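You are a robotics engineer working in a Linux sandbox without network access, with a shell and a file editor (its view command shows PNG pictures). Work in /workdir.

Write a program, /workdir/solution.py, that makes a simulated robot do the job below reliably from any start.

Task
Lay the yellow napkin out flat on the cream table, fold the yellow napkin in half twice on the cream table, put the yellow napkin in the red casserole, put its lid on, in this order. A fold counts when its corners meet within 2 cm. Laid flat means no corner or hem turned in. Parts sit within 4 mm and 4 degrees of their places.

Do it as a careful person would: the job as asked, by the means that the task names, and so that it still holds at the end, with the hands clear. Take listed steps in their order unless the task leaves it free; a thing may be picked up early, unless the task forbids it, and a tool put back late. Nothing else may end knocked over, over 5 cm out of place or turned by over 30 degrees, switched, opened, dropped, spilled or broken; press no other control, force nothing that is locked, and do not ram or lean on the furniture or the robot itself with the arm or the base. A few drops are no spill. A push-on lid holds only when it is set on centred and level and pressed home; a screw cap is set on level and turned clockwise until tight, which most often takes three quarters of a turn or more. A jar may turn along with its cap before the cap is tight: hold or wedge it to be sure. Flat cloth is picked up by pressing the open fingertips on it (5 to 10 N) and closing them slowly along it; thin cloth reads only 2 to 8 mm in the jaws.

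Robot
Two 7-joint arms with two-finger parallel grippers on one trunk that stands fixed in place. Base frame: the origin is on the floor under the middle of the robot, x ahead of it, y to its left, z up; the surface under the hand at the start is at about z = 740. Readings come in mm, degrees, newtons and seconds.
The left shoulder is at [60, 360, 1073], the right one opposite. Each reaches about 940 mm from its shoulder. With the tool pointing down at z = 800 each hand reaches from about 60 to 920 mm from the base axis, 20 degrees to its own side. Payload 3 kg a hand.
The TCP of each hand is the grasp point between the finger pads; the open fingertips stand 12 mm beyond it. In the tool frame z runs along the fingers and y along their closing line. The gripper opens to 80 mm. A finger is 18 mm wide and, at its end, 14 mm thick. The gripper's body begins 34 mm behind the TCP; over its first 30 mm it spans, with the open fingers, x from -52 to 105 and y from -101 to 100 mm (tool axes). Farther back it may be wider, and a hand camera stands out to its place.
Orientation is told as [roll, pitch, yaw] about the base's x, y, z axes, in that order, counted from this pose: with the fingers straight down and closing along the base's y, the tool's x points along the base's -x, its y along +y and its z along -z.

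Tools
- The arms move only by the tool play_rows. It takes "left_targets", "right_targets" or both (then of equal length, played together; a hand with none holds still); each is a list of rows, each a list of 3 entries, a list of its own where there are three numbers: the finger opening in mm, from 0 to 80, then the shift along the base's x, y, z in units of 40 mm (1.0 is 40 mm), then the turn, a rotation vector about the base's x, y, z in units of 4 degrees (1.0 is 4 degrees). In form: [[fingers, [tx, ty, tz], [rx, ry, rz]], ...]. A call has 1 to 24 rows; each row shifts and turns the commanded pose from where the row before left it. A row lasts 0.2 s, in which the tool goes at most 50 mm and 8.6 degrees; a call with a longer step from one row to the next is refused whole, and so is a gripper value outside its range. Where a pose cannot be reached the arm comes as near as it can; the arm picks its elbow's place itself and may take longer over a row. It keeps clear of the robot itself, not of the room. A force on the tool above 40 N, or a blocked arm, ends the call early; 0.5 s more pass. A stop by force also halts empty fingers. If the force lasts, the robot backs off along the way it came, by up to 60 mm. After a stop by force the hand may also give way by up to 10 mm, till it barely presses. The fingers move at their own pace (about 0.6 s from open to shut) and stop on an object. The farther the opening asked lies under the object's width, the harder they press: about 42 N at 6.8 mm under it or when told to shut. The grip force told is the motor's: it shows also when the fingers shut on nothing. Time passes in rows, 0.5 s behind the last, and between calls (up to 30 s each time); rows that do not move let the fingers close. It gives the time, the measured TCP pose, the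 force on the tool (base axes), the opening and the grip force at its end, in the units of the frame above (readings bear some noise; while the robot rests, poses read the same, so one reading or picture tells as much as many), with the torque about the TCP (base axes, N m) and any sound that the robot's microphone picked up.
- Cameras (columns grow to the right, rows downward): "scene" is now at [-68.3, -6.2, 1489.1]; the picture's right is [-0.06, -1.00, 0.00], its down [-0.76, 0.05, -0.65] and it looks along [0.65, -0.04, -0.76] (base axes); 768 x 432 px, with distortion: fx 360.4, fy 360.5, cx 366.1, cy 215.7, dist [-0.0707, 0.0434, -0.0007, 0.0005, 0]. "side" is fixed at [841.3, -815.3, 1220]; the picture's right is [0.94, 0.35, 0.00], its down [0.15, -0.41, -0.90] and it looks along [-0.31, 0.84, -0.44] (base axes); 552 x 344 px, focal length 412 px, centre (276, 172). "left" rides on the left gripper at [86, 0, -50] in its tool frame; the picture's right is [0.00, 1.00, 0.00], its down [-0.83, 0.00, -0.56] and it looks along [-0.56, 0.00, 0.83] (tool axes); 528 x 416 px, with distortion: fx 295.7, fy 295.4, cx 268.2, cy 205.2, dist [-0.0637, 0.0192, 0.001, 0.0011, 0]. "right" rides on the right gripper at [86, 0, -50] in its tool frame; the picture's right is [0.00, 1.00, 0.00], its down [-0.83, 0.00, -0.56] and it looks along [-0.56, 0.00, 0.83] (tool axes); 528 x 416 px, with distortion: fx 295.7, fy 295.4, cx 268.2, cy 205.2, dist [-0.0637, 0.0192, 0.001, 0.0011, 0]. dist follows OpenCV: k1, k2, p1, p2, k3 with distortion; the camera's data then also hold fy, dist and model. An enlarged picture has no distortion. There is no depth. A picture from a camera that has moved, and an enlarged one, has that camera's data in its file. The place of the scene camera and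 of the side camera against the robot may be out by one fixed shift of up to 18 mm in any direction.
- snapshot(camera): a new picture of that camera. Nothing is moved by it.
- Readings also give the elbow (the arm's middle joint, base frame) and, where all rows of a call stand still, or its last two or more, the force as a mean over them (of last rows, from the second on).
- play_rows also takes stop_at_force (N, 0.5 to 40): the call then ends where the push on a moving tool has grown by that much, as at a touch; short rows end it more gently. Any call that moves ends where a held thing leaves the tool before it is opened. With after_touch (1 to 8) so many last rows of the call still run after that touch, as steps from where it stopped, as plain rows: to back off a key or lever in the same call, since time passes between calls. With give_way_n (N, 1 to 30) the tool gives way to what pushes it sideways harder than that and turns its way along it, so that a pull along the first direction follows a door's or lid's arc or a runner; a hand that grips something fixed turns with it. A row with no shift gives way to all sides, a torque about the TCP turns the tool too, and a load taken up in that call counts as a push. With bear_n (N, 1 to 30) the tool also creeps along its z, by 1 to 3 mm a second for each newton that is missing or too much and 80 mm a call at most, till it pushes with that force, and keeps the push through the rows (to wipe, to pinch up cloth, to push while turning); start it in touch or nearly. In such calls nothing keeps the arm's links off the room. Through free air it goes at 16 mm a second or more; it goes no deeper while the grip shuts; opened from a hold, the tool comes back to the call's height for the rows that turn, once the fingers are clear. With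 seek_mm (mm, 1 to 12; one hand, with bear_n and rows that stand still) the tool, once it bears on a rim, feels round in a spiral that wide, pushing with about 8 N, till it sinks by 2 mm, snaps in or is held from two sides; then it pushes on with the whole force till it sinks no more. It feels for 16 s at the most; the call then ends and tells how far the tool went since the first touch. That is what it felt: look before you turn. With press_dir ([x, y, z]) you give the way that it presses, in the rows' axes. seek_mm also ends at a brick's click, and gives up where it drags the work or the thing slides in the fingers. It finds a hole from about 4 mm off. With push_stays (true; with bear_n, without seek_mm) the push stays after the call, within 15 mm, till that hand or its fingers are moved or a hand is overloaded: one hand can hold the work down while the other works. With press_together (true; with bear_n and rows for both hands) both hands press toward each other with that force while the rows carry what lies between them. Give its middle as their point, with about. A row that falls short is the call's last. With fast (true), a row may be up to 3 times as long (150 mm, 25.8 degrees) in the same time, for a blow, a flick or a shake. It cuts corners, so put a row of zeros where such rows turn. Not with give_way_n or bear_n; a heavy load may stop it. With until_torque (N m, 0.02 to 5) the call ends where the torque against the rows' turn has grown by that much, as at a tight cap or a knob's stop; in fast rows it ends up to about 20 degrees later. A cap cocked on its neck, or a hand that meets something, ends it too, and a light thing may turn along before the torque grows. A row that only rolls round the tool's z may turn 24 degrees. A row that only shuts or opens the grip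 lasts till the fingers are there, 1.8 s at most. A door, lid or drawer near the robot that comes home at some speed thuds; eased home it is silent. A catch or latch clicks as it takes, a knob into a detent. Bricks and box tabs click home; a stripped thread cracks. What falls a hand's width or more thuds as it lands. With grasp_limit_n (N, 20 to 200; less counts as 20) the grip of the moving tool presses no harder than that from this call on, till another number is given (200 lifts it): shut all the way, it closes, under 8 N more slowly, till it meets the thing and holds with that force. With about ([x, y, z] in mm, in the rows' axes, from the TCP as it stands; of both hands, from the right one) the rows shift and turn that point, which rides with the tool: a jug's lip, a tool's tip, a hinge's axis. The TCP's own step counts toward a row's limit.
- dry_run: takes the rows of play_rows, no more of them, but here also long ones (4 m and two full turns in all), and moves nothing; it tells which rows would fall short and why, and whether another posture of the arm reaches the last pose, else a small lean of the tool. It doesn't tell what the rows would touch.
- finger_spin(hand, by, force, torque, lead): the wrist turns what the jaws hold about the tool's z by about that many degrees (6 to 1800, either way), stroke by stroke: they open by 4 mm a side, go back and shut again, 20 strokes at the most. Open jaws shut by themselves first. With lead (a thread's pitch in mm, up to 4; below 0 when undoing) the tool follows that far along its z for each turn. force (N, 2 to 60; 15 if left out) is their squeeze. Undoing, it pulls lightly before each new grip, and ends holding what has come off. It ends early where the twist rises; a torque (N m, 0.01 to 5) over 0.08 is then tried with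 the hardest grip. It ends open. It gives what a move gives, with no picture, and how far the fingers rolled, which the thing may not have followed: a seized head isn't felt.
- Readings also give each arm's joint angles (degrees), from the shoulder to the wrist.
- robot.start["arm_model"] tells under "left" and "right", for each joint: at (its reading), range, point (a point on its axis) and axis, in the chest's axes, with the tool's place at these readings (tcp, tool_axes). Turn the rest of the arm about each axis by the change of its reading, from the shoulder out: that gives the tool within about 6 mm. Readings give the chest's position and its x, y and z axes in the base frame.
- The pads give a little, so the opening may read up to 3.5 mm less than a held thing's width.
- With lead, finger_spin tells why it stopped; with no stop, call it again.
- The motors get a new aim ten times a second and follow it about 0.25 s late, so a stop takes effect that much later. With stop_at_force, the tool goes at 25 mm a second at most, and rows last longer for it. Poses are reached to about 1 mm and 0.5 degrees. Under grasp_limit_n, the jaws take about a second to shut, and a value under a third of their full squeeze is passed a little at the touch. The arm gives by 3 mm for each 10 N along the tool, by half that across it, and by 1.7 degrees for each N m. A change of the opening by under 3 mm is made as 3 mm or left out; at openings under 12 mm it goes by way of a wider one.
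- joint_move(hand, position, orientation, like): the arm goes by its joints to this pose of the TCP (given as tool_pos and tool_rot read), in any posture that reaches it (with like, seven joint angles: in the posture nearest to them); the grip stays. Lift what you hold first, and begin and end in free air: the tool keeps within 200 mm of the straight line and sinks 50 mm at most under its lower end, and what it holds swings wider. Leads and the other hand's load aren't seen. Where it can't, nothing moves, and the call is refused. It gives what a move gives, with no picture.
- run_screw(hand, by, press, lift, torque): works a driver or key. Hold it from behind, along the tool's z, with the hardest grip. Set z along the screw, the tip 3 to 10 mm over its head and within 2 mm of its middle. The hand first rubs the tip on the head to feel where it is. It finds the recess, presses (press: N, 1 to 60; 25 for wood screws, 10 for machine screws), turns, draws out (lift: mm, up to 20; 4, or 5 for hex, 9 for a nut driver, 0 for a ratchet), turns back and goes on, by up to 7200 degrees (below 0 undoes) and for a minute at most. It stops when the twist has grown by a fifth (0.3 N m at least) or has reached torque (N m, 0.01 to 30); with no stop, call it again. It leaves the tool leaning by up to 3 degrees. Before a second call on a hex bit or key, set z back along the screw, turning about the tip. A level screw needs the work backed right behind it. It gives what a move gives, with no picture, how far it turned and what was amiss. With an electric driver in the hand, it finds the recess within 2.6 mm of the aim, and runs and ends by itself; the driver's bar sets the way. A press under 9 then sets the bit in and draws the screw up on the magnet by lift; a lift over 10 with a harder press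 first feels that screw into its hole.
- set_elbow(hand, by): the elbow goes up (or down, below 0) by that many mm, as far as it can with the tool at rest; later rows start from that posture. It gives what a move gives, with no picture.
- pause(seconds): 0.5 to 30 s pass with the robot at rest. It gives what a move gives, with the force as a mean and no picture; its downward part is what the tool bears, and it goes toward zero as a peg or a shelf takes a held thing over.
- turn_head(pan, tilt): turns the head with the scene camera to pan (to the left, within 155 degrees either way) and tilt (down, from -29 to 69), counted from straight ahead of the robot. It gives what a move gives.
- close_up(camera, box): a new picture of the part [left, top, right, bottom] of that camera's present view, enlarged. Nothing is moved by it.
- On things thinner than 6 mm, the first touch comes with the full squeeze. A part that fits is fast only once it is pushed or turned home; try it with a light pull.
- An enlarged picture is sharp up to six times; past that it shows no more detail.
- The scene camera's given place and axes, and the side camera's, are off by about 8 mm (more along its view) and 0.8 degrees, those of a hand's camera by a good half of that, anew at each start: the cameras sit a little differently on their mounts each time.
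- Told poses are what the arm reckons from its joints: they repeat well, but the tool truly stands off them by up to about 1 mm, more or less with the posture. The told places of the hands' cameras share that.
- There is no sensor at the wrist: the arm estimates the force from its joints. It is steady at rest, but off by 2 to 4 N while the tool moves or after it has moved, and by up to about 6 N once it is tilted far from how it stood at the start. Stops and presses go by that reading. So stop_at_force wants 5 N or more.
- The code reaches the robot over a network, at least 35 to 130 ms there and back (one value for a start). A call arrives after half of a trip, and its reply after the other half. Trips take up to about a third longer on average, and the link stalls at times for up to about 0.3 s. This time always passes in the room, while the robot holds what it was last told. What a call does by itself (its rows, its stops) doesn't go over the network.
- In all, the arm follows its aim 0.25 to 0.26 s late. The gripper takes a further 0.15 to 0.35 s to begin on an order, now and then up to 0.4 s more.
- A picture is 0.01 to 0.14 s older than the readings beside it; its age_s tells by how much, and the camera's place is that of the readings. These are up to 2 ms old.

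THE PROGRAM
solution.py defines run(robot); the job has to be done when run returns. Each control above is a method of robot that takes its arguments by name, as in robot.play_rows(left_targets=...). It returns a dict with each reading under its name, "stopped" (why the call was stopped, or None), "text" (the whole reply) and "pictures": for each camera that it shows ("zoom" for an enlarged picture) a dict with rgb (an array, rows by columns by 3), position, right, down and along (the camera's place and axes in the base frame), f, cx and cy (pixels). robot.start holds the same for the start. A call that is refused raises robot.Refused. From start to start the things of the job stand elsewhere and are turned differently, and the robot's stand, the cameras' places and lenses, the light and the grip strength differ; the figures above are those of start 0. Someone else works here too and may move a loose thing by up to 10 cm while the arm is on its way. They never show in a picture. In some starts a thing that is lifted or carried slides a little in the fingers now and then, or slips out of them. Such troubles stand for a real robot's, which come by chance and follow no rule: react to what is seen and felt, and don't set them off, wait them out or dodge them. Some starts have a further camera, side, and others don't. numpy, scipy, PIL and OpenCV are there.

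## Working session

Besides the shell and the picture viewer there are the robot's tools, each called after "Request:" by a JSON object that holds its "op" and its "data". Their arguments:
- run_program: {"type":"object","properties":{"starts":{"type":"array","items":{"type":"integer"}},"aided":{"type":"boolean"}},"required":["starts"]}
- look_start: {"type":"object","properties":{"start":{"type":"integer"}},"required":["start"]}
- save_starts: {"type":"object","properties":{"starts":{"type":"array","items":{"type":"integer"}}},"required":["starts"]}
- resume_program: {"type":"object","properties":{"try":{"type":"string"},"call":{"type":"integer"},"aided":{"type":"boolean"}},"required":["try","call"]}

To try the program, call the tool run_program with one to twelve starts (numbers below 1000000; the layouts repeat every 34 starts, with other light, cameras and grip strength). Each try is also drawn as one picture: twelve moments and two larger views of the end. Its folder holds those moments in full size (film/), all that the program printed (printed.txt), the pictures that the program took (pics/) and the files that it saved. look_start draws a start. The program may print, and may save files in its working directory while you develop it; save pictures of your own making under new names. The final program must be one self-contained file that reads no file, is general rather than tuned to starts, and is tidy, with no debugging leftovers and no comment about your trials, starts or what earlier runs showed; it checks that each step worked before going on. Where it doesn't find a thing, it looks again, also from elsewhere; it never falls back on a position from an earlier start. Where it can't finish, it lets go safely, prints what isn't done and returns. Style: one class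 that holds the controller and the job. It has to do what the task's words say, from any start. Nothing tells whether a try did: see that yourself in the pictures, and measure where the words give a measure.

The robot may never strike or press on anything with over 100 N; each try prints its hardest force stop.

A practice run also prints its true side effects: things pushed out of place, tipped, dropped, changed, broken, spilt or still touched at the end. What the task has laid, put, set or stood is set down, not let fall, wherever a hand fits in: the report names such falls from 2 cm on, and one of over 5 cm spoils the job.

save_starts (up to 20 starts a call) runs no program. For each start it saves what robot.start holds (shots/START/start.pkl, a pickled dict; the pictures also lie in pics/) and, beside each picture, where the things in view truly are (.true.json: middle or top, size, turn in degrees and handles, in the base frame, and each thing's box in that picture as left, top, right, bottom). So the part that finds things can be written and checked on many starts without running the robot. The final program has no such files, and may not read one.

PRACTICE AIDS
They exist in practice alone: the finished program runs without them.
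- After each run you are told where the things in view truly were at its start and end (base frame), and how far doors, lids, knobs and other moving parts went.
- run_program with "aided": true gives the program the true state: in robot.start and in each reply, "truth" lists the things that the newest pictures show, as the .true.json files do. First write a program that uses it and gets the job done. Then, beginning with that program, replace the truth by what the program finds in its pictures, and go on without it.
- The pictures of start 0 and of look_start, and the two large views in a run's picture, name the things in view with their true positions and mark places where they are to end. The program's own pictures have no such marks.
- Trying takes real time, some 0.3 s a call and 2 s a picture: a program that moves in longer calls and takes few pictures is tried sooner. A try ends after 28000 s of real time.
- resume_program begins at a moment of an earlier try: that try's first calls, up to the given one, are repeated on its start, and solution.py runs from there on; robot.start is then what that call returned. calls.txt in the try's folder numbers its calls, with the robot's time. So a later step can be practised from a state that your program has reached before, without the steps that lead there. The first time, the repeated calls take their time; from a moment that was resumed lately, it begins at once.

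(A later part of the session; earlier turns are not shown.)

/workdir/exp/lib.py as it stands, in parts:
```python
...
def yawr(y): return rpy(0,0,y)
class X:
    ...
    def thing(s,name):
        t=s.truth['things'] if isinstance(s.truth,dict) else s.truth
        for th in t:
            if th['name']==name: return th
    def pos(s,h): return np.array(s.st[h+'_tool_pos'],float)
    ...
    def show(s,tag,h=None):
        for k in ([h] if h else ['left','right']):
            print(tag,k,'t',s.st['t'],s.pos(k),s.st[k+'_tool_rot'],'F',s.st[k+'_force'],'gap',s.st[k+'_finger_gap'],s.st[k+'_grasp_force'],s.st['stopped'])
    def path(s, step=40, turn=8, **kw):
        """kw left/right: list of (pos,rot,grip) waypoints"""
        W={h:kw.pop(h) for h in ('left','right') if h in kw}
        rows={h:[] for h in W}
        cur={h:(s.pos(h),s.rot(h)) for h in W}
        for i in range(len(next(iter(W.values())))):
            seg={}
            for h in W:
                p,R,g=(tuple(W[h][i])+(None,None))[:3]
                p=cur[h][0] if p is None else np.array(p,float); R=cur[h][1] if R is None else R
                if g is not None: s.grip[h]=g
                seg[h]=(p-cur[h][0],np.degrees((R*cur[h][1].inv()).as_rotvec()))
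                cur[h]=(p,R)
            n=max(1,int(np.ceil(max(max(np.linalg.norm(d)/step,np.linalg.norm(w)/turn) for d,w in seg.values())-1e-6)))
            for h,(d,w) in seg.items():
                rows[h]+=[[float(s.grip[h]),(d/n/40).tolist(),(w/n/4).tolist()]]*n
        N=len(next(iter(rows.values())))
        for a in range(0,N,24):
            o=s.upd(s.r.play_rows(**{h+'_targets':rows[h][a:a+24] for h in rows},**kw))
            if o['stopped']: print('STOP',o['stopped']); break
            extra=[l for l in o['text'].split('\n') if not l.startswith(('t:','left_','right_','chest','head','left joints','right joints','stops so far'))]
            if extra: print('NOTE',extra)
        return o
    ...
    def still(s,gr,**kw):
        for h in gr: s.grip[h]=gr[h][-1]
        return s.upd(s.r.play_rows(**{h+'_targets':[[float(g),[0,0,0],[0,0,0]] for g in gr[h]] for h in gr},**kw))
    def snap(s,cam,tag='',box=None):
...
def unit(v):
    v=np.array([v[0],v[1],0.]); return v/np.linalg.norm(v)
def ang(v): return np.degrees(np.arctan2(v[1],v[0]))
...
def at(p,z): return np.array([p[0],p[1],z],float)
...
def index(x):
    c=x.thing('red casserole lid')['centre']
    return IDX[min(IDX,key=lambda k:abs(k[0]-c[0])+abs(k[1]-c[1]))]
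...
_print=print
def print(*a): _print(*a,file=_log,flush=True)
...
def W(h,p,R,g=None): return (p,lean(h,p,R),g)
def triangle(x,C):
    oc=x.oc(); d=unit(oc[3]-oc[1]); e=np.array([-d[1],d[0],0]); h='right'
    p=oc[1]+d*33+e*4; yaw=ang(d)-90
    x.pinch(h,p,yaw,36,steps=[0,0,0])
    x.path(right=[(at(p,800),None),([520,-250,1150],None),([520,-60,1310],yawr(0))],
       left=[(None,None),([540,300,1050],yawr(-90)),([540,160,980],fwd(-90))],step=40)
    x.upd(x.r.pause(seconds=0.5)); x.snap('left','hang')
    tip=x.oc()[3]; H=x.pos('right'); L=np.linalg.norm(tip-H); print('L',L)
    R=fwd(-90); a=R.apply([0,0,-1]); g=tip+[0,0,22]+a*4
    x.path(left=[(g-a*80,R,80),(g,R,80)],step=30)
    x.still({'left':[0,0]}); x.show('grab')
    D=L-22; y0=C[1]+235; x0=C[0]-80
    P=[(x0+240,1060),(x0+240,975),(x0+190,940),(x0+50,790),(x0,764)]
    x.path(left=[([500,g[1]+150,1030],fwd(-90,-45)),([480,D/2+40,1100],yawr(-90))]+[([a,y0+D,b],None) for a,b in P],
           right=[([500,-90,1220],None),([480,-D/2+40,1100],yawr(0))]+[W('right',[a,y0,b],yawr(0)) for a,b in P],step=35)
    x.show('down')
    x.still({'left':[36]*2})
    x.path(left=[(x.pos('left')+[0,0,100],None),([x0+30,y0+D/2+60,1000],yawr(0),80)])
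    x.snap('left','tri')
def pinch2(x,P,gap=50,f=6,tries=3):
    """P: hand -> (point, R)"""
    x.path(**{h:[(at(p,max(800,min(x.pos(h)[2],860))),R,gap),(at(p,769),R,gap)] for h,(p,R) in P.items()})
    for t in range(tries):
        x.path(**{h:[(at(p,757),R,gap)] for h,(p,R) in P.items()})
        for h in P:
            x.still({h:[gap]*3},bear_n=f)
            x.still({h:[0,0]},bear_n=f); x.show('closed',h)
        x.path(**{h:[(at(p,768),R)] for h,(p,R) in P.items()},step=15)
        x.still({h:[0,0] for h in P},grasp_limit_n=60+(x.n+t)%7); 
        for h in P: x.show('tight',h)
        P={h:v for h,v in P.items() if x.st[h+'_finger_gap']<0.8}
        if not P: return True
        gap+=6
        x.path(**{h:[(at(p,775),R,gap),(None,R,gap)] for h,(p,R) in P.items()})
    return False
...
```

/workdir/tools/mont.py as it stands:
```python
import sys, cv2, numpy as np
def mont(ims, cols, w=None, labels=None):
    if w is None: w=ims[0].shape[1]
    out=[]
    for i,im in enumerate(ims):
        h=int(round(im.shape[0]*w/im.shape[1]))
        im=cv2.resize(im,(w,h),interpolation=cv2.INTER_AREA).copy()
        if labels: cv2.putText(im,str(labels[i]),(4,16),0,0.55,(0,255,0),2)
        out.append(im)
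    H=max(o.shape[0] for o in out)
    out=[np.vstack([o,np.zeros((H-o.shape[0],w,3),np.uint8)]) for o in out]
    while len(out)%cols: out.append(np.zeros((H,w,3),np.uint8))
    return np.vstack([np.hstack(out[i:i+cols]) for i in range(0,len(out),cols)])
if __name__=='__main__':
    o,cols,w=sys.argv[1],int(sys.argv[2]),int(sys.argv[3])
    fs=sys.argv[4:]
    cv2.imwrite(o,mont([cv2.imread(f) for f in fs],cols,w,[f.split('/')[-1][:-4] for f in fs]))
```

View /workdir/view/m0.png

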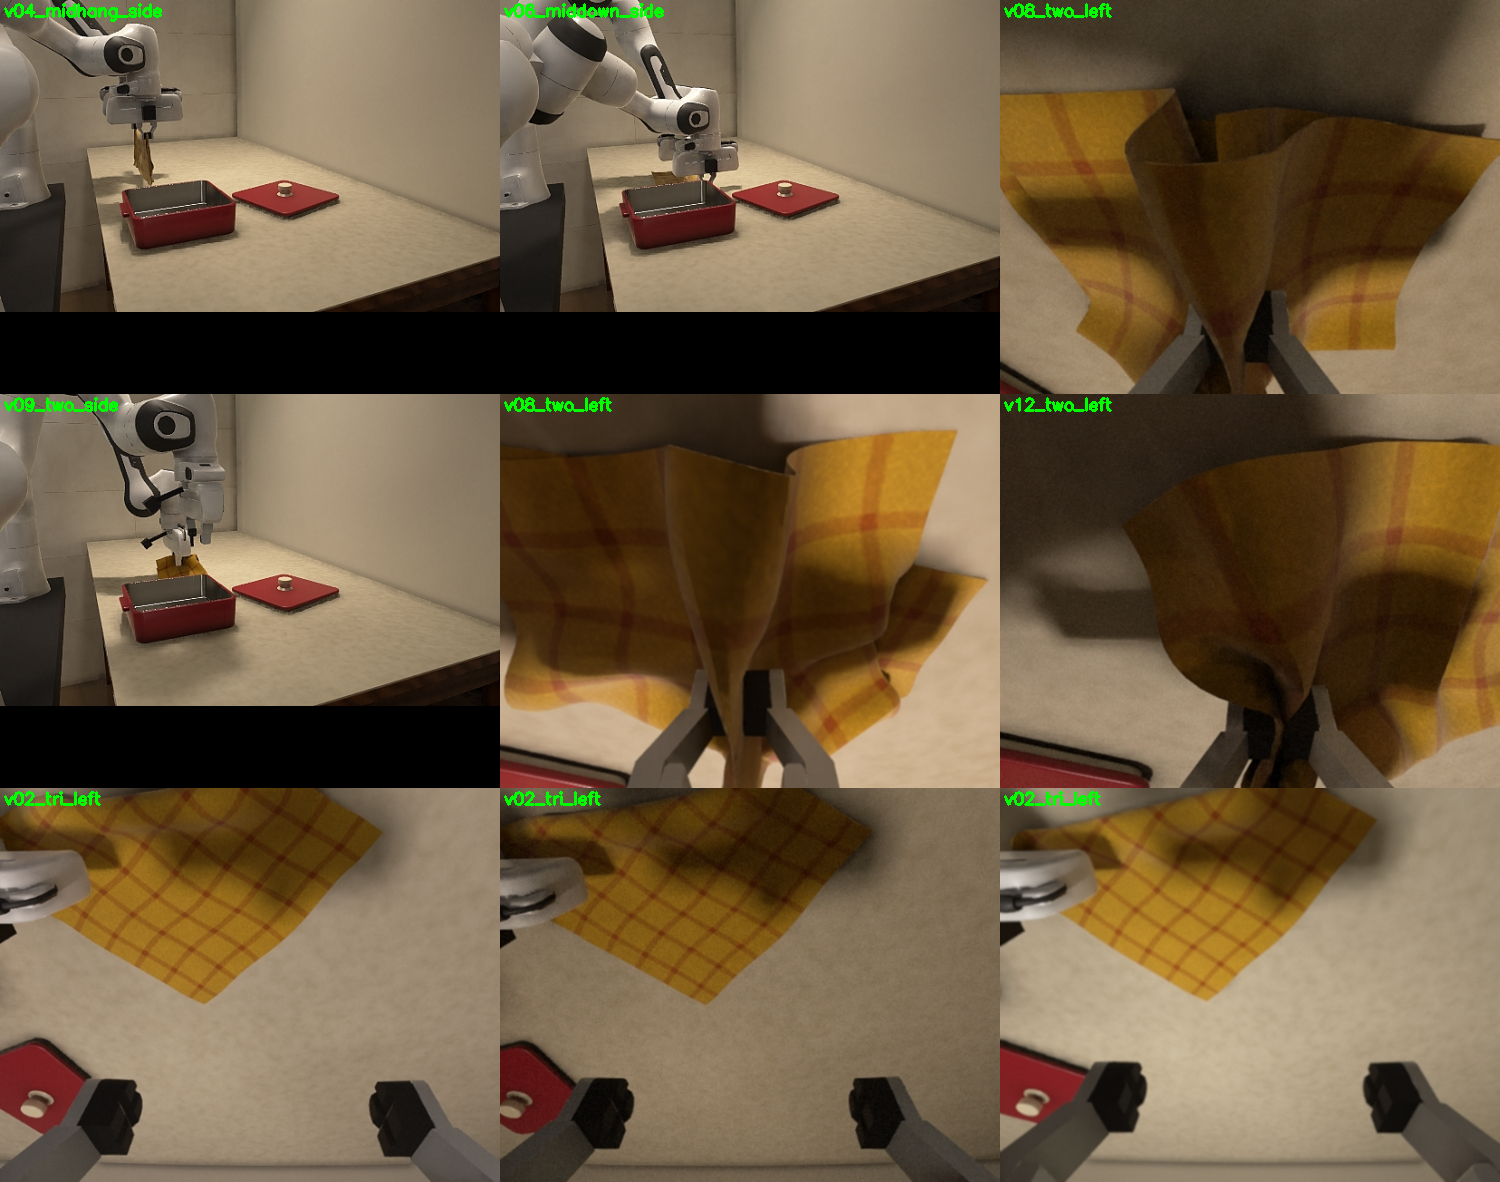

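```bash
cd /workdir && grep -n snapshot runs/011_start2/calls.txt | head -8; grep -n snapshot runs/011_start17/calls.txt | head -8
cat >> exp/lib.py <<'EOF'
def pinch1(x,h,p,R,gap=78,f=9,slow=5,z0=760):
    x.path(**{h:[(at(p,max(800,min(x.pos(h)[2],860))),R,gap),(at(p,z0+12),R,gap),(at(p,z0),R,gap)]})
    x.still({h:[gap]*3},bear_n=f)
    x.still({h:(list(range(gap-slow,11,-slow)) if slow else [])+[0,0]},bear_n=f); x.show('closed',h)
def spreadc(oc): return round(max(np.linalg.norm(a-b) for a in oc for b in oc))
EOF
cat > exp/e10.py <<'EOF'
def run(robot):
    x=X(robot); x.snap('left','start')
    k=index(x); C=np.array(x.thing('red casserole')['centre']); h='left'
    oc=x.oc(); o=np.argsort(oc[:,1]); A=oc[o[:2]].mean(0); B=oc[o[2:]].mean(0); w=unit(B-A); u=np.array([w[1],-w[0],0])
    p=(A+B)/2+u*{2:70,17:52}[k]; R=yawr(ang(u))
    pinch1(x,h,p,R)
    x.path(left=[(at(p,800),R),(at(p+w*70,930),R)],step=20); x.show('hang',h); x.snap('left','hang'); x.snap('scene','hang',box=[180,150,400,330])
    x.path(left=[(at(p-w*a,z),R) for a,z in ((-40,890),(70,785),(100,764))],step=20)
    x.path(left=[(None,None,30),(None,None,30),(x.pos(h)-w*10+[0,0,40],None)])
    x.path(left=[([p[0]-95,p[1],1000],yawr(0),80)]); x.snap('left','fold2'); print('spread',spreadc(x.oc()))
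    # carry
    q=p-w*100+w*14
    pinch1(x,h,q,R,gap=70,f=6,z0=764)
    x.path(left=[(at(q,800),R),(at(q+w*70,900),R),(at(q+w*70,980),R),([C[0],C[1]+75,980],yawr(0))],step=20); x.show('carry',h); x.snap('left','carry'); x.snap('scene','carry',box=[250,150,470,330])
    x.path(left=[([C[0],C[1]+a,z],None) for a,z in ((75,915),(45,885),(-55,795),(-72,784))],step=20)
    x.path(left=[(None,None,30),(None,None,30),(x.pos(h)+[0,0,80],None)])
    x.path(left=[([C[0]-80,C[1],1020],yawr(0),80)]); x.snap('left','in'); print('spread',spreadc(x.oc()))
EOF
cat exp/lib.py exp/e10.py > solution.py
```

```text
7:7 13.7 s snapshot
14:14 31.5 s snapshot
30:30 56.7 s snapshot
40:40 79.1 s snapshot
41:41 79.1 s snapshot
43:43 82.0 s snapshot
46:46 87.2 s snapshot
51:51 98.9 s snapshot
7:7 14.2 s snapshot
14:14 31.3 s snapshot
30:30 60.9 s snapshot
40:40 85.3 s snapshot
41:41 85.4 s snapshot
43:43 88.2 s snapshot
46:46 94.0 s snapshot
51:51 102.6 s snapshot
```

Request:
{"op": "resume_program", "data": {"try": "runs/011_start2", "call": 46, "aided": true}}

```text
start 2: the program ran to its end; ended at 134 s after 22 calls; force stops 2, the hardest at 55 N; side effects: none; picture: runs/012_start2/film.png
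truly, at the start (base frame, mm): yellow napkin middle [682.0, -289.0, 746.0], its own corners [[610.0, -296.0, 741.0], [518.0, -404.0, 743.0], [688.0, -223.0, 748.0], [869.0, -205.0, 749.0]], 54% lying open; cream table top [647.0, 345.0, 740.0], turned -90.0 degrees; hot box top [415.0, -20.0, 748.0], turned -90.0 degrees; red casserole lid middle [730.0, 27.0, 763.0], turned 17.0 degrees; red casserole middle [415.0, -20.0, 775.0], turned -90.0 degrees
truly, at the end (base frame, mm): yellow napkin middle [416.0, 64.0, 788.0], its own corners [[381.0, 81.0, 752.0], [368.0, 99.0, 753.0], [372.0, 117.0, 775.0], [353.0, 128.0, 788.0]], 19% lying open; cream table top [647.0, 345.0, 740.0], turned -90.0 degrees; hot box top [415.0, -20.0, 748.0], turned -90.0 degrees; red casserole lid middle [730.0, 27.0, 763.0], turned 17.0 degrees; red casserole middle [415.0, -20.0, 775.0], turned -90.0 degrees
```

Request:
{"op": "resume_program", "data": {"try": "runs/011_start17", "call": 46, "aided": true}}

```text
start 17: the program ran to its end; ended at 138 s after 22 calls; force stops 2, the hardest at 40 N; side effects: none; picture: runs/013_start17/film.png
truly, at the start (base frame, mm): yellow napkin middle [605.0, -285.0, 746.0], its own corners [[531.0, -287.0, 741.0], [427.0, -379.0, 742.0], [619.0, -223.0, 742.0], [798.0, -218.0, 749.0]], 54% lying open; cream table top [647.0, 345.0, 740.0], turned -90.0 degrees; hot box top [415.0, -20.0, 748.0], turned -90.0 degrees; red casserole lid middle [733.0, 17.0, 763.0], turned -101.0 degrees; red casserole middle [415.0, -20.0, 775.0], turned -90.0 degrees
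truly, at the end (base frame, mm): yellow napkin middle [427.0, 83.0, 793.0], its own corners [[336.0, 82.0, 778.0], [357.0, 94.0, 819.0], [377.0, 126.0, 769.0], [366.0, 119.0, 753.0]], 18% lying open; cream table top [647.0, 345.0, 740.0], turned -90.0 degrees; hot box top [415.0, -20.0, 748.0], turned -90.0 degrees; red casserole lid middle [733.0, 17.0, 763.0], turned -101.0 degrees; red casserole middle [415.0, -20.0, 775.0], turned -90.0 degrees
```

```bash
cd /workdir && cut -c1-200 runs/012_start2/log.txt runs/013_start17/log.txt; python3 tools/mont.py view/m0.png 4 400 runs/012_start2/v0[2-7]*.png runs/013_start17/v0[2-7]*.png
```

```text
  snap 1 start left [[436, 175, 742], [443, 174, 741], [451, 464, 748], [439, 462, 758]] top 759.0 open 0.5
closed left t 102.9 [512.5 317.6 753.9] [0.1, -0.2, -1.0] F [1.2, 0.6, 8.9] gap 4.9 7.9 None
hang left t 105.7 [513.3 386.7 926.4] [0.0, 0.3, -1.4] F [0.6, -0.4, -1.9] gap 4.8 7.1 None
  snap 2 hang left [[431, 370, 802], [461, 386, 758], [465, 402, 791], [446, 415, 803]] top 932.0 open 0.09
  snap 3 hang scene [[432, 364, 802], [461, 384, 758], [464, 400, 791], [445, 412, 802]] top 932.0 open 0.09
  snap 4 fold2 left [[428, 286, 741], [487, 359, 741], [464, 343, 744], [446, 341, 746]] top 773.0 open 0.26
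spread 94
closed left t 122.1 [510.7 231.8 756.3] [0.0, -0.4, -1.2] F [0.1, 1.1, 5.0] gap 3.5 39.2 None
STOP stopped in row 4 (left hand): the force on the tool passed its limit at 55 N (the readings are from after the stop) (hand on the other arm); the commanded pose is now the measured one
carry left t 129.4 [425.6  81.9 975.3] [-2.9, 1.4, 3.4] F [-0.1, 0.2, -0.4] gap 3.4 39.1 stopped in row 4 (left hand): the force on the tool passed its limit at 55 N (the readings are from after the s
  snap 5 carry left [[381, 46, 868], [369, 86, 853], [361, 102, 891], [343, 109, 903]] top 1003.0 open 0.1
  snap 6 carry scene [[384, 43, 868], [375, 74, 853], [361, 103, 891], [344, 111, 903]] top 1003.0 open 0.1
STOP stopped in row 3 (left hand): the force on the tool passed its limit at 40 N (the readings are from after the stop) (hand on the other arm); the commanded pose is now the measured one
NOTE ['left hand out of reach, approached as far as the arm can: row 2 (row 2: the arm would meet the other arm; short by 33.0 mm and 1.0 degrees)']
  snap 7 in left [[381, 81, 752], [368, 99, 753], [372, 117, 775], [353, 128, 788]] top 820.0 open 0.19
spread 65
  snap 1 start left [[439, 183, 741], [451, 182, 741], [475, 468, 741], [460, 471, 741]] top 780.0 open 0.49
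closed left t 104.0 [508.9 322.4 754. ] [0.0, -0.2, -4.5] F [-0.6, 0.9, 5.8] gap 13.2 27.0 None
hang left t 106.7 [512.4 391.  925.6] [-0.1, 0.4, -4.6] F [-1.3, -0.7, -0.1] gap 7.3 21.6 None
  snap 2 hang left [[447, 368, 784], [443, 407, 771], [461, 420, 799], [448, 412, 812]] top 937.0 open 0.11
  snap 3 hang scene [[449, 365, 784], [442, 405, 771], [460, 419, 799], [448, 410, 812]] top 937.0 open 0.11
  snap 4 fold2 left [[400, 320, 741], [460, 342, 741], [459, 339, 750], [444, 333, 744]] top 785.0 open 0.3
spread 64
closed left t 127.2 [501.2 236.8 754.5] [0.1, -0.3, -4.7] F [-3.8, -2.6, 5.9] gap 6.4 6.5 None
NOTE ['left hand out of reach, approached as far as the arm can: row 3 (row 3: the arm would meet the other arm; short by 6.0 mm and 0.0 degrees)']
carry left t 133.6 [423.5  83.6 976.7] [-1.2, 0.2, -0.1] F [-5.1, 17.8, 1.5] gap 6.2 5.5 None
  snap 5 carry left [[346, 62, 854], [363, 94, 851], [374, 109, 876], [362, 103, 897]] top 995.0 open 0.09
  snap 6 carry scene [[346, 62, 854], [363, 94, 852], [373, 108, 876], [361, 103, 897]] top 995.0 open 0.09
STOP stopped in row 3 (left hand): the force on the tool passed its limit at 40 N (the readings are from after the stop); the commanded pose is now the measured one
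NOTE ['left hand out of reach, approached as far as the arm can: row 3 (row 3: the arm would meet the other arm; short by 16.0 mm and 0.0 degrees)']
NOTE ['left hand out of reach, approached as far as the arm can: row 1 (row 1: the arm would meet the other arm; short by 34.0 mm and 1.0 degrees)']
  snap 7 in left [[336, 82, 778], [357, 94, 819], [377, 126, 769], [366, 119, 753]] top 833.0 open 0.18
spread 71
```

View /workdir/view/m0.png

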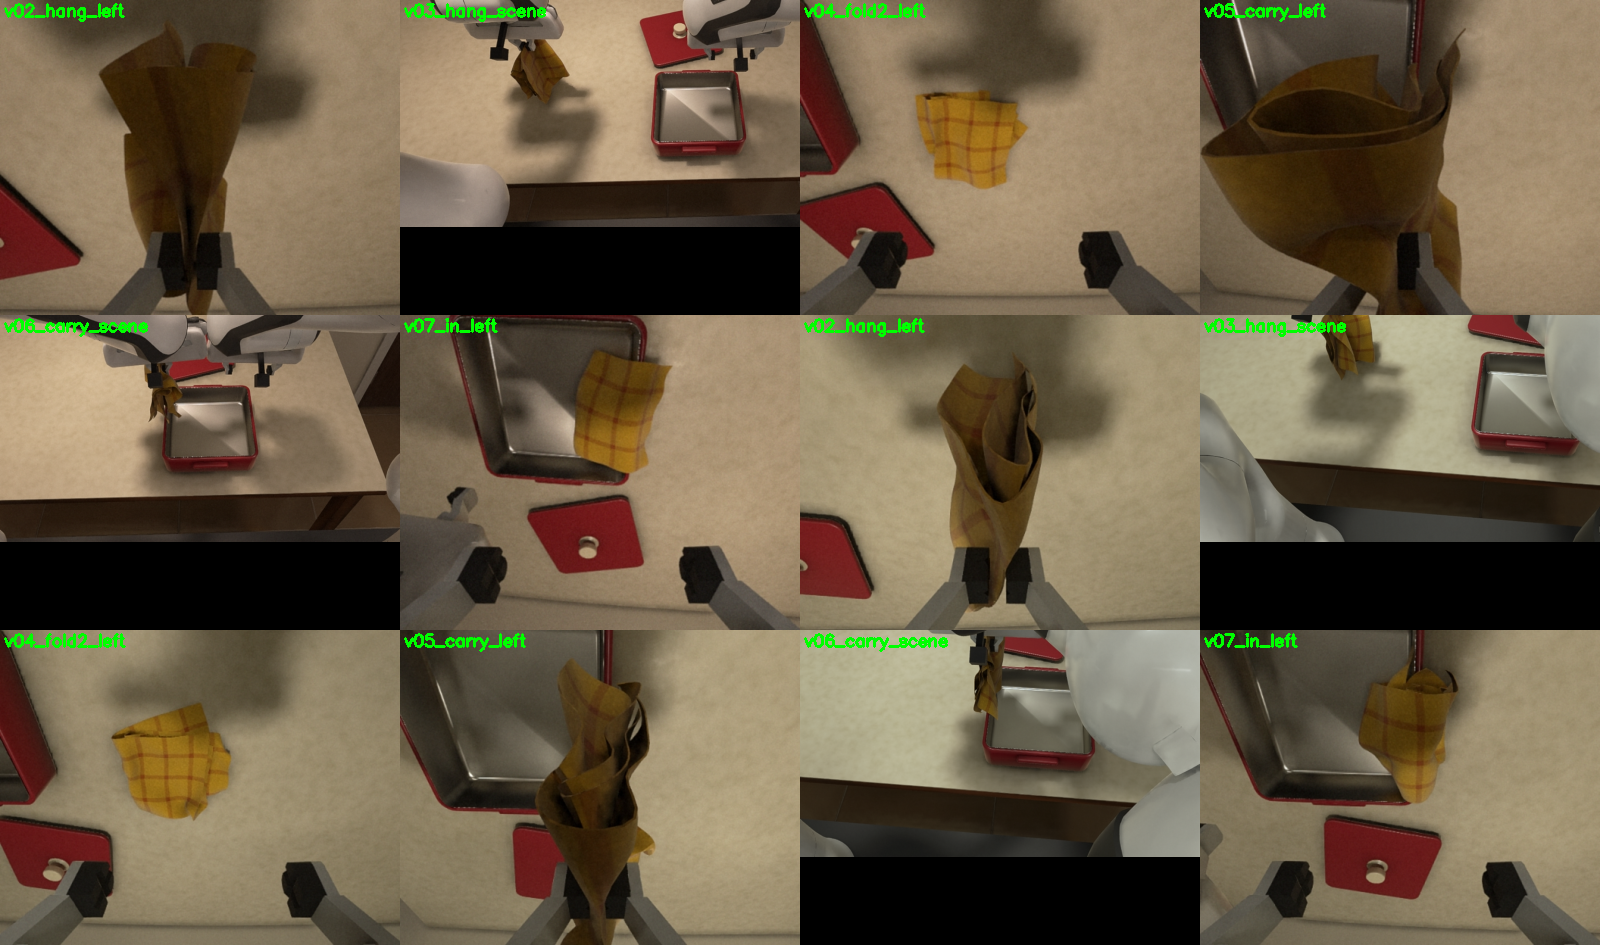

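```bash
cd /workdir && python3 - <<'EOF'
import re
s=open('exp/lib.py').read()
s=s[:s.index('def pinch2(')]
s=s.replace("if extra: print('NOTE',extra)","if extra: print('NOTE',extra[0][:200])")
s=s.replace("print(tag,k,'t',s.st['t'],s.pos(k),s.st[k+'_tool_rot'],'F',s.st[k+'_force'],'gap',s.st[k+'_finger_gap'],s.st[k+'_grasp_force'],s.st['stopped'])","print(tag,k[0],round(s.st['t']),s.pos(k).round().astype(int).tolist(),'F',np.round(s.st[k+'_force']).astype(int).tolist(),'gap',s.st[k+'_finger_gap'],round(s.st[k+'_grasp_force']),(s.st['stopped'] or '')[:70])")
s=s.replace("x.show('grab')","").replace("    x.show('down')\n","")
s+='''
def dirv(a): return np.array([np.cos(np.radians(a)),np.sin(np.radians(a)),0])
def spreadc(oc): return round(max(np.linalg.norm(a-b) for a in oc for b in oc))
def sides(oc):
    o=np.argsort(oc[:,0]); near=sorted(o[:2],key=lambda i:oc[i][1]); far=sorted(o[2:],key=lambda i:oc[i][1])
    return near,far
class Fail(Exception): pass
def pinch2(x,P,gap=52,f=7,tries=3,slow=0,both=True,z0=757,need=0.8):
    x.path(**{h:[(at(p,max(800,min(x.pos(h)[2],860))),R,gap),(at(p,z0+12),R,gap)] for h,(p,R) in P.items()})
    for t in range(tries):
        x.path(**{h:[(at(p,z0),R,gap)] for h,(p,R) in P.items()})
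        for H in ([list(P)] if both else [[h] for h in P]):
            x.still({h:[gap]*3 for h in H},bear_n=f)
            x.still({h:(list(range(gap-slow,11,-slow)) if slow else [])+[0,0] for h in H},bear_n=f)
            for h in H: x.show('closed',h)
        x.path(**{h:[(at(p,z0+11),R)] for h,(p,R) in P.items()},step=15)
        P={h:v for h,v in P.items() if x.st[h+'_finger_gap']<need}
        if not P: return True
        gap=min(80,gap+7); f+=2; slow=6
        x.path(**{h:[(at(p,775),R,gap),(None,R,gap)] for h,(p,R) in P.items()})
    raise Fail('pinch')
def over(x,c,tag,z=1060):
    x.path(left=[(x.pos('left')+[0,0,80],None),([max(c[0]-95,330),c[1],z],yawr(0),80)],right=[(x.pos('right')+[0,0,80],None),([450,c[1]-420,980],yawr(0),80)])
    x.snap('left',tag)
def unpinch(x,out,gaps,pull,f=5):
    x.path(**{h:[(at(x.pos(h),756),None)] for h in out})
    x.still({h:[0]*3 for h in out},bear_n=f); x.show('pressed')
    x.path(**{h:[(x.pos(h)+out[h]*gaps[h]/2*k/4,None,gaps[h]*k/4) for k in (1,2,3,4)]+[(x.pos(h)+out[h]*gaps[h]/2+pull[h],None)] for h in out},step=8,bear_n=f); x.show('opened')
def spread(x,C,var):
    oc=x.oc(); i=0 if oc[0][0]>oc[2][0] else 2
    v=unit(oc[i]-(oc[1]+oc[3])/2); e=Rot.from_euler('z',45,degrees=True).apply(v); n=Rot.from_euler('z',-45,degrees=True).apply(v)
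    if var==0: p=oc[i]-v*48; R=yawr(ang(v)-90); Rl=yawr(-45); D=290-16-10-8; out=dirv(45); dx=0
    if var==1: p=oc[i]-e*20-n*40; R=yawr(ang(e)-180); Rl=yawr(-90); D=290-20-10-12; out=dirv(0); dx=0
    D-=20
    pinch2(x,{'left':(p,R)})
    y0=C[1]+240; x1=C[0]+140
    P=[(x1-250,1080),(x1-270,1030),(x1-235,990),(x1-50,800),(x1,772),(x1-3,762)]
    Rr=yawr(45)
    x.path(left=[(at(p,850),None)]+[([max(a,350) if b>1000 else a,y0+D,b],Rl) for a,b in P[:2]],right=[(x.pos('right')+[0,0,90],None)]+[W('right',[max(a,350) if b>1000 else a,y0,b],Rr) for a,b in P[:2]],step=30)
    x.show('hang'); x.snap('scene','hang2',box=[100,60,420,330])
    x.path(left=[([a,y0+D,b],Rl) for a,b in P[2:]],right=[W('right',[a,y0,b],Rr) for a,b in P[2:]],step=30)
    unpinch(x,{'left':out,'right':dirv(-45)},{'left':52,'right':36},{'left':np.array([15,4,0]),'right':np.array([15,-4,0])})
    over(x,[x1-100,y0+D/2],'flat')
def pair(c,a,D,z,t=0):
    w=dirv(a); n=dirv(a-90)
    return {'right':(at(c-w*D/2,z),Rot.from_rotvec(n*np.radians(t))*yawr(a)),'left':(at(c+w*D/2,z),Rot.from_rotvec(-n*np.radians(t))*yawr(a-180))}
def carry(x,ps,step=25):
    x.path(**{h:[q[h] for q in ps] for h in ('left','right')},step=step)
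def release(x,n):
    x.path(**{h:[(None,None,30),(None,None,30),(x.pos(h)+n*10+[0,0,30],None)] for h in ('left','right')})
def midfold(x,C,a2=30,inset=25):
    oc=x.oc(); near,far=sides(oc)
    A=(oc[near[0]]+oc[far[0]])/2; B=(oc[near[1]]+oc[far[1]])/2; a=ang(B-A); c=(A+B)/2; D=np.linalg.norm((B-A)[:2])-2*inset
    pinch2(x,pair(c,a,D,0))
    c2=np.array([C[0]+30,C[1]+295,0]); n=dirv(a2+90); e=c2+n*70
    carry(x,[pair(c,a,D,850),pair(c,a,D,935),pair(e-n*150,a2,D,930),pair(e-n*140,a2,D,890),pair(e-n*30,a2,D,785),pair(e,a2,D,762)])
    release(x,n); over(x,c2,'fold1'); oc=x.oc(); print('gaps',[np.round(oc[i]-oc[j]) for i,j in zip(near,far)])
    return near,far,n
def fold2(x,C,near,far,n,tilt=12,D=112,gap=76,f=9):
    oc=x.oc(); A=(oc[near[0]]+oc[far[0]])/2; B=(oc[near[1]]+oc[far[1]])/2; a=ang(B-A)+90; n=dirv(a)
    inner=max((oc[near].mean(0)-(A+B)/2)@n,(oc[far].mean(0)-(A+B)/2)@n)
    c=(A+B)/2+n*(inner+20+D/2)
    x.path(**{h:[(p,R,gap)] for h,(p,R) in pair(c,a,D+140,900,tilt).items()})
    carry(x,[pair(c,a,D,800,tilt)]); x.show('close'); x.snap('scene','close',box=[150,120,390,320])
    pinch2(x,pair(c,a,D,0,tilt),gap=gap,f=f,slow=6,z0=760)
    c3=np.array([C[0]+20,C[1]+300,0]); n=dirv(0); e=c3+n*70
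    carry(x,[pair(c,a,D,850,tilt),pair(c,a,D,935,tilt),pair(e-n*150,90,D,930,tilt)]); x.show('hang'); x.snap('scene','hang3',box=[150,120,390,320])
    carry(x,[pair(e-n*140,90,D,890,tilt),pair(e-n*30,90,D,787,tilt),pair(e,90,D,765,tilt)])
    release(x,n); carry(x,[pair(e,90,D+100,850,tilt)]); over(x,c3,'fold2',1000); print('spread',spreadc(x.oc()))
'''
open('exp/lib.py','w').write(s)
EOF
cat > exp/e11.py <<'EOF'
def run(robot):
    x=X(robot); t0=time.time()
    k=index(x); C=np.array(x.thing('red casserole')['centre']); v=[0,2,4,6,9,17].index(k)
    try:
        triangle(x,C); spread(x,C,v%2)
        near,far,n=midfold(x,C)
        fold2(x,C,near,far,n)
    except Fail as e: print('FAIL',e)
    print('wall',time.time()-t0)
EOF
cat exp/lib.py exp/e11.py > solution.py; python3 -c "
exec(open('solution.py').read())
for h,(p,R) in pair(np.array([400,300,0.]),90,112,800,12).items(): _print(h,p,R.apply([0,0,-1])*100,R.apply([-1,0,0])*100)"; rm -f log.txt
```

```text
right [400. 244. 800.] [  0.   20.8 -97.8] [ -0.  -97.8 -20.8]
left [400. 356. 800.] [  0.  -20.8 -97.8] [ -0.   97.8 -20.8]
```

Request:
{"op": "run_program", "data": {"starts": [0,2,4,6,9,17], "aided": true}}

```text
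start 0: the program ran to its end; ended at 127 s after 62 calls; force stops 0; side effects: none; picture: runs/014_start0/film.png
truly, at the start (base frame, mm): yellow napkin middle [601.0, -295.0, 746.0], its own corners [[530.0, -298.0, 741.0], [427.0, -397.0, 742.0], [607.0, -229.0, 748.0], [794.0, -228.0, 749.0]], 53% lying open; cream table top [647.0, 345.0, 740.0], turned -90.0 degrees; hot box top [415.0, -20.0, 748.0], turned -90.0 degrees; red casserole lid middle [736.0, 67.0, 763.0], turned 24.0 degrees; red casserole middle [415.0, -20.0, 775.0], turned -90.0 degrees
truly, at the end (base frame, mm): yellow napkin middle [430.0, 282.0, 748.0], its own corners [[364.0, 154.0, 741.0], [401.0, 174.0, 743.0], [563.0, 272.0, 741.0], [541.0, 264.0, 742.0]], 42% lying open; cream table top [647.0, 345.0, 740.0], turned -90.0 degrees; hot box top [415.0, -20.0, 748.0], turned -90.0 degrees; red casserole lid middle [736.0, 67.0, 763.0], turned 24.0 degrees; red casserole middle [415.0, -20.0, 775.0], turned -90.0 degrees

start 2: the program ran to its end; ended at 108 s after 56 calls; force stops 0; side effects: none; picture: runs/014_start2/film.png
truly, at the start (base frame, mm): yellow napkin middle [682.0, -289.0, 746.0], its own corners [[610.0, -296.0, 741.0], [518.0, -404.0, 743.0], [688.0, -223.0, 748.0], [869.0, -205.0, 749.0]], 54% lying open; cream table top [647.0, 345.0, 740.0], turned -90.0 degrees; hot box top [415.0, -20.0, 748.0], turned -90.0 degrees; red casserole lid middle [730.0, 27.0, 763.0], turned 17.0 degrees; red casserole middle [415.0, -20.0, 775.0], turned -90.0 degrees
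truly, at the end (base frame, mm): yellow napkin middle [431.0, 284.0, 744.0], its own corners [[376.0, 155.0, 741.0], [309.0, 167.0, 742.0], [585.0, 247.0, 741.0], [577.0, 366.0, 741.0]], 55% lying open; cream table top [647.0, 345.0, 740.0], turned -90.0 degrees; hot box top [415.0, -20.0, 748.0], turned -90.0 degrees; red casserole lid middle [730.0, 27.0, 763.0], turned 17.0 degrees; red casserole middle [415.0, -20.0, 775.0], turned -90.0 degrees

start 4: the program ran to its end; ended at 124 s after 57 calls; force stops 0; side effects: none; picture: runs/014_start4/film.png
truly, at the start (base frame, mm): yellow napkin middle [685.0, -290.0, 745.0], its own corners [[603.0, -281.0, 741.0], [506.0, -381.0, 743.0], [699.0, -228.0, 743.0], [880.0, -236.0, 755.0]], 53% lying open; cream table top [647.0, 345.0, 740.0], turned -90.0 degrees; hot box top [415.0, -20.0, 748.0], turned -90.0 degrees; red casserole lid middle [742.0, 46.0, 763.0], turned -30.0 degrees; red casserole middle [415.0, -20.0, 775.0], turned -90.0 degrees
truly, at the end (base frame, mm): yellow napkin middle [453.0, 262.0, 745.0], its own corners [[385.0, 169.0, 741.0], [383.0, 187.0, 743.0], [425.0, 191.0, 741.0], [382.0, 214.0, 740.0]], 29% lying open; cream table top [647.0, 345.0, 740.0], turned -90.0 degrees; hot box top [415.0, -20.0, 748.0], turned -90.0 degrees; red casserole lid middle [742.0, 46.0, 763.0], turned -30.0 degrees; red casserole middle [415.0, -20.0, 775.0], turned -90.0 degrees

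start 6: the program ran to its end; ended at 122 s after 56 calls; force stops 3, the hardest at 40 N; side effects: chapati cloth is still touched; picture: runs/014_start6/film.png
truly, at the start (base frame, mm): yellow napkin middle [674.0, -274.0, 746.0], its own corners [[599.0, -276.0, 741.0], [495.0, -367.0, 745.0], [691.0, -209.0, 753.0], [870.0, -220.0, 750.0]], 51% lying open; cream table top [647.0, 345.0, 740.0], turned -90.0 degrees; hot box top [415.0, -20.0, 748.0], turned -90.0 degrees; red casserole lid middle [753.0, 4.0, 763.0], turned -112.0 degrees; red casserole middle [415.0, -20.0, 775.0], turned -90.0 degrees
truly, at the end (base frame, mm): yellow napkin middle [444.0, 277.0, 749.0], its own corners [[375.0, 152.0, 741.0], [374.0, 186.0, 742.0], [563.0, 275.0, 742.0], [589.0, 260.0, 743.0]], 44% lying open; cream table top [647.0, 345.0, 740.0], turned -90.0 degrees; hot box top [415.0, -20.0, 748.0], turned -90.0 degrees; red casserole lid middle [753.0, 4.0, 763.0], turned -112.0 degrees; red casserole middle [415.0, -20.0, 775.0], turned -90.0 degrees

start 9: the program ran to its end; ended at 125 s after 61 calls; force stops 4, the hardest at 40 N; side effects: chapati cloth is still touched; picture: runs/014_start9/film.png
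truly, at the start (base frame, mm): yellow napkin middle [649.0, -285.0, 746.0], its own corners [[574.0, -272.0, 741.0], [458.0, -346.0, 743.0], [669.0, -223.0, 750.0], [851.0, -261.0, 750.0]], 53% lying open; cream table top [647.0, 345.0, 740.0], turned -90.0 degrees; hot box top [415.0, -20.0, 748.0], turned -90.0 degrees; red casserole lid middle [769.0, 87.0, 763.0], turned 63.0 degrees; red casserole middle [415.0, -20.0, 775.0], turned -90.0 degrees
truly, at the end (base frame, mm): yellow napkin middle [438.0, 294.0, 745.0], its own corners [[351.0, 178.0, 741.0], [385.0, 195.0, 741.0], [587.0, 283.0, 741.0], [561.0, 310.0, 741.0]], 48% lying open; cream table top [647.0, 345.0, 740.0], turned -90.0 degrees; hot box top [415.0, -20.0, 748.0], turned -90.0 degrees; red casserole lid middle [769.0, 87.0, 763.0], turned 63.0 degrees; red casserole middle [415.0, -20.0, 775.0], turned -90.0 degrees

start 17: the program ran to its end; ended at 123 s after 57 calls; force stops 3, the hardest at 40 N; side effects: none; picture: runs/014_start17/film.png
truly, at the start (base frame, mm): yellow napkin middle [605.0, -285.0, 746.0], its own corners [[531.0, -287.0, 741.0], [427.0, -379.0, 742.0], [619.0, -223.0, 742.0], [798.0, -218.0, 749.0]], 54% lying open; cream table top [647.0, 345.0, 740.0], turned -90.0 degrees; hot box top [415.0, -20.0, 748.0], turned -90.0 degrees; red casserole lid middle [733.0, 17.0, 763.0], turned -101.0 degrees; red casserole middle [415.0, -20.0, 775.0], turned -90.0 degrees
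truly, at the end (base frame, mm): yellow napkin middle [455.0, 270.0, 749.0], its own corners [[383.0, 191.0, 747.0], [361.0, 231.0, 742.0], [404.0, 207.0, 741.0], [394.0, 214.0, 742.0]], 27% lying open; cream table top [647.0, 345.0, 740.0], turned -90.0 degrees; hot box top [415.0, -20.0, 748.0], turned -90.0 degrees; red casserole lid middle [733.0, 17.0, 763.0], turned -101.0 degrees; red casserole middle [415.0, -20.0, 775.0], turned -90.0 degrees
```

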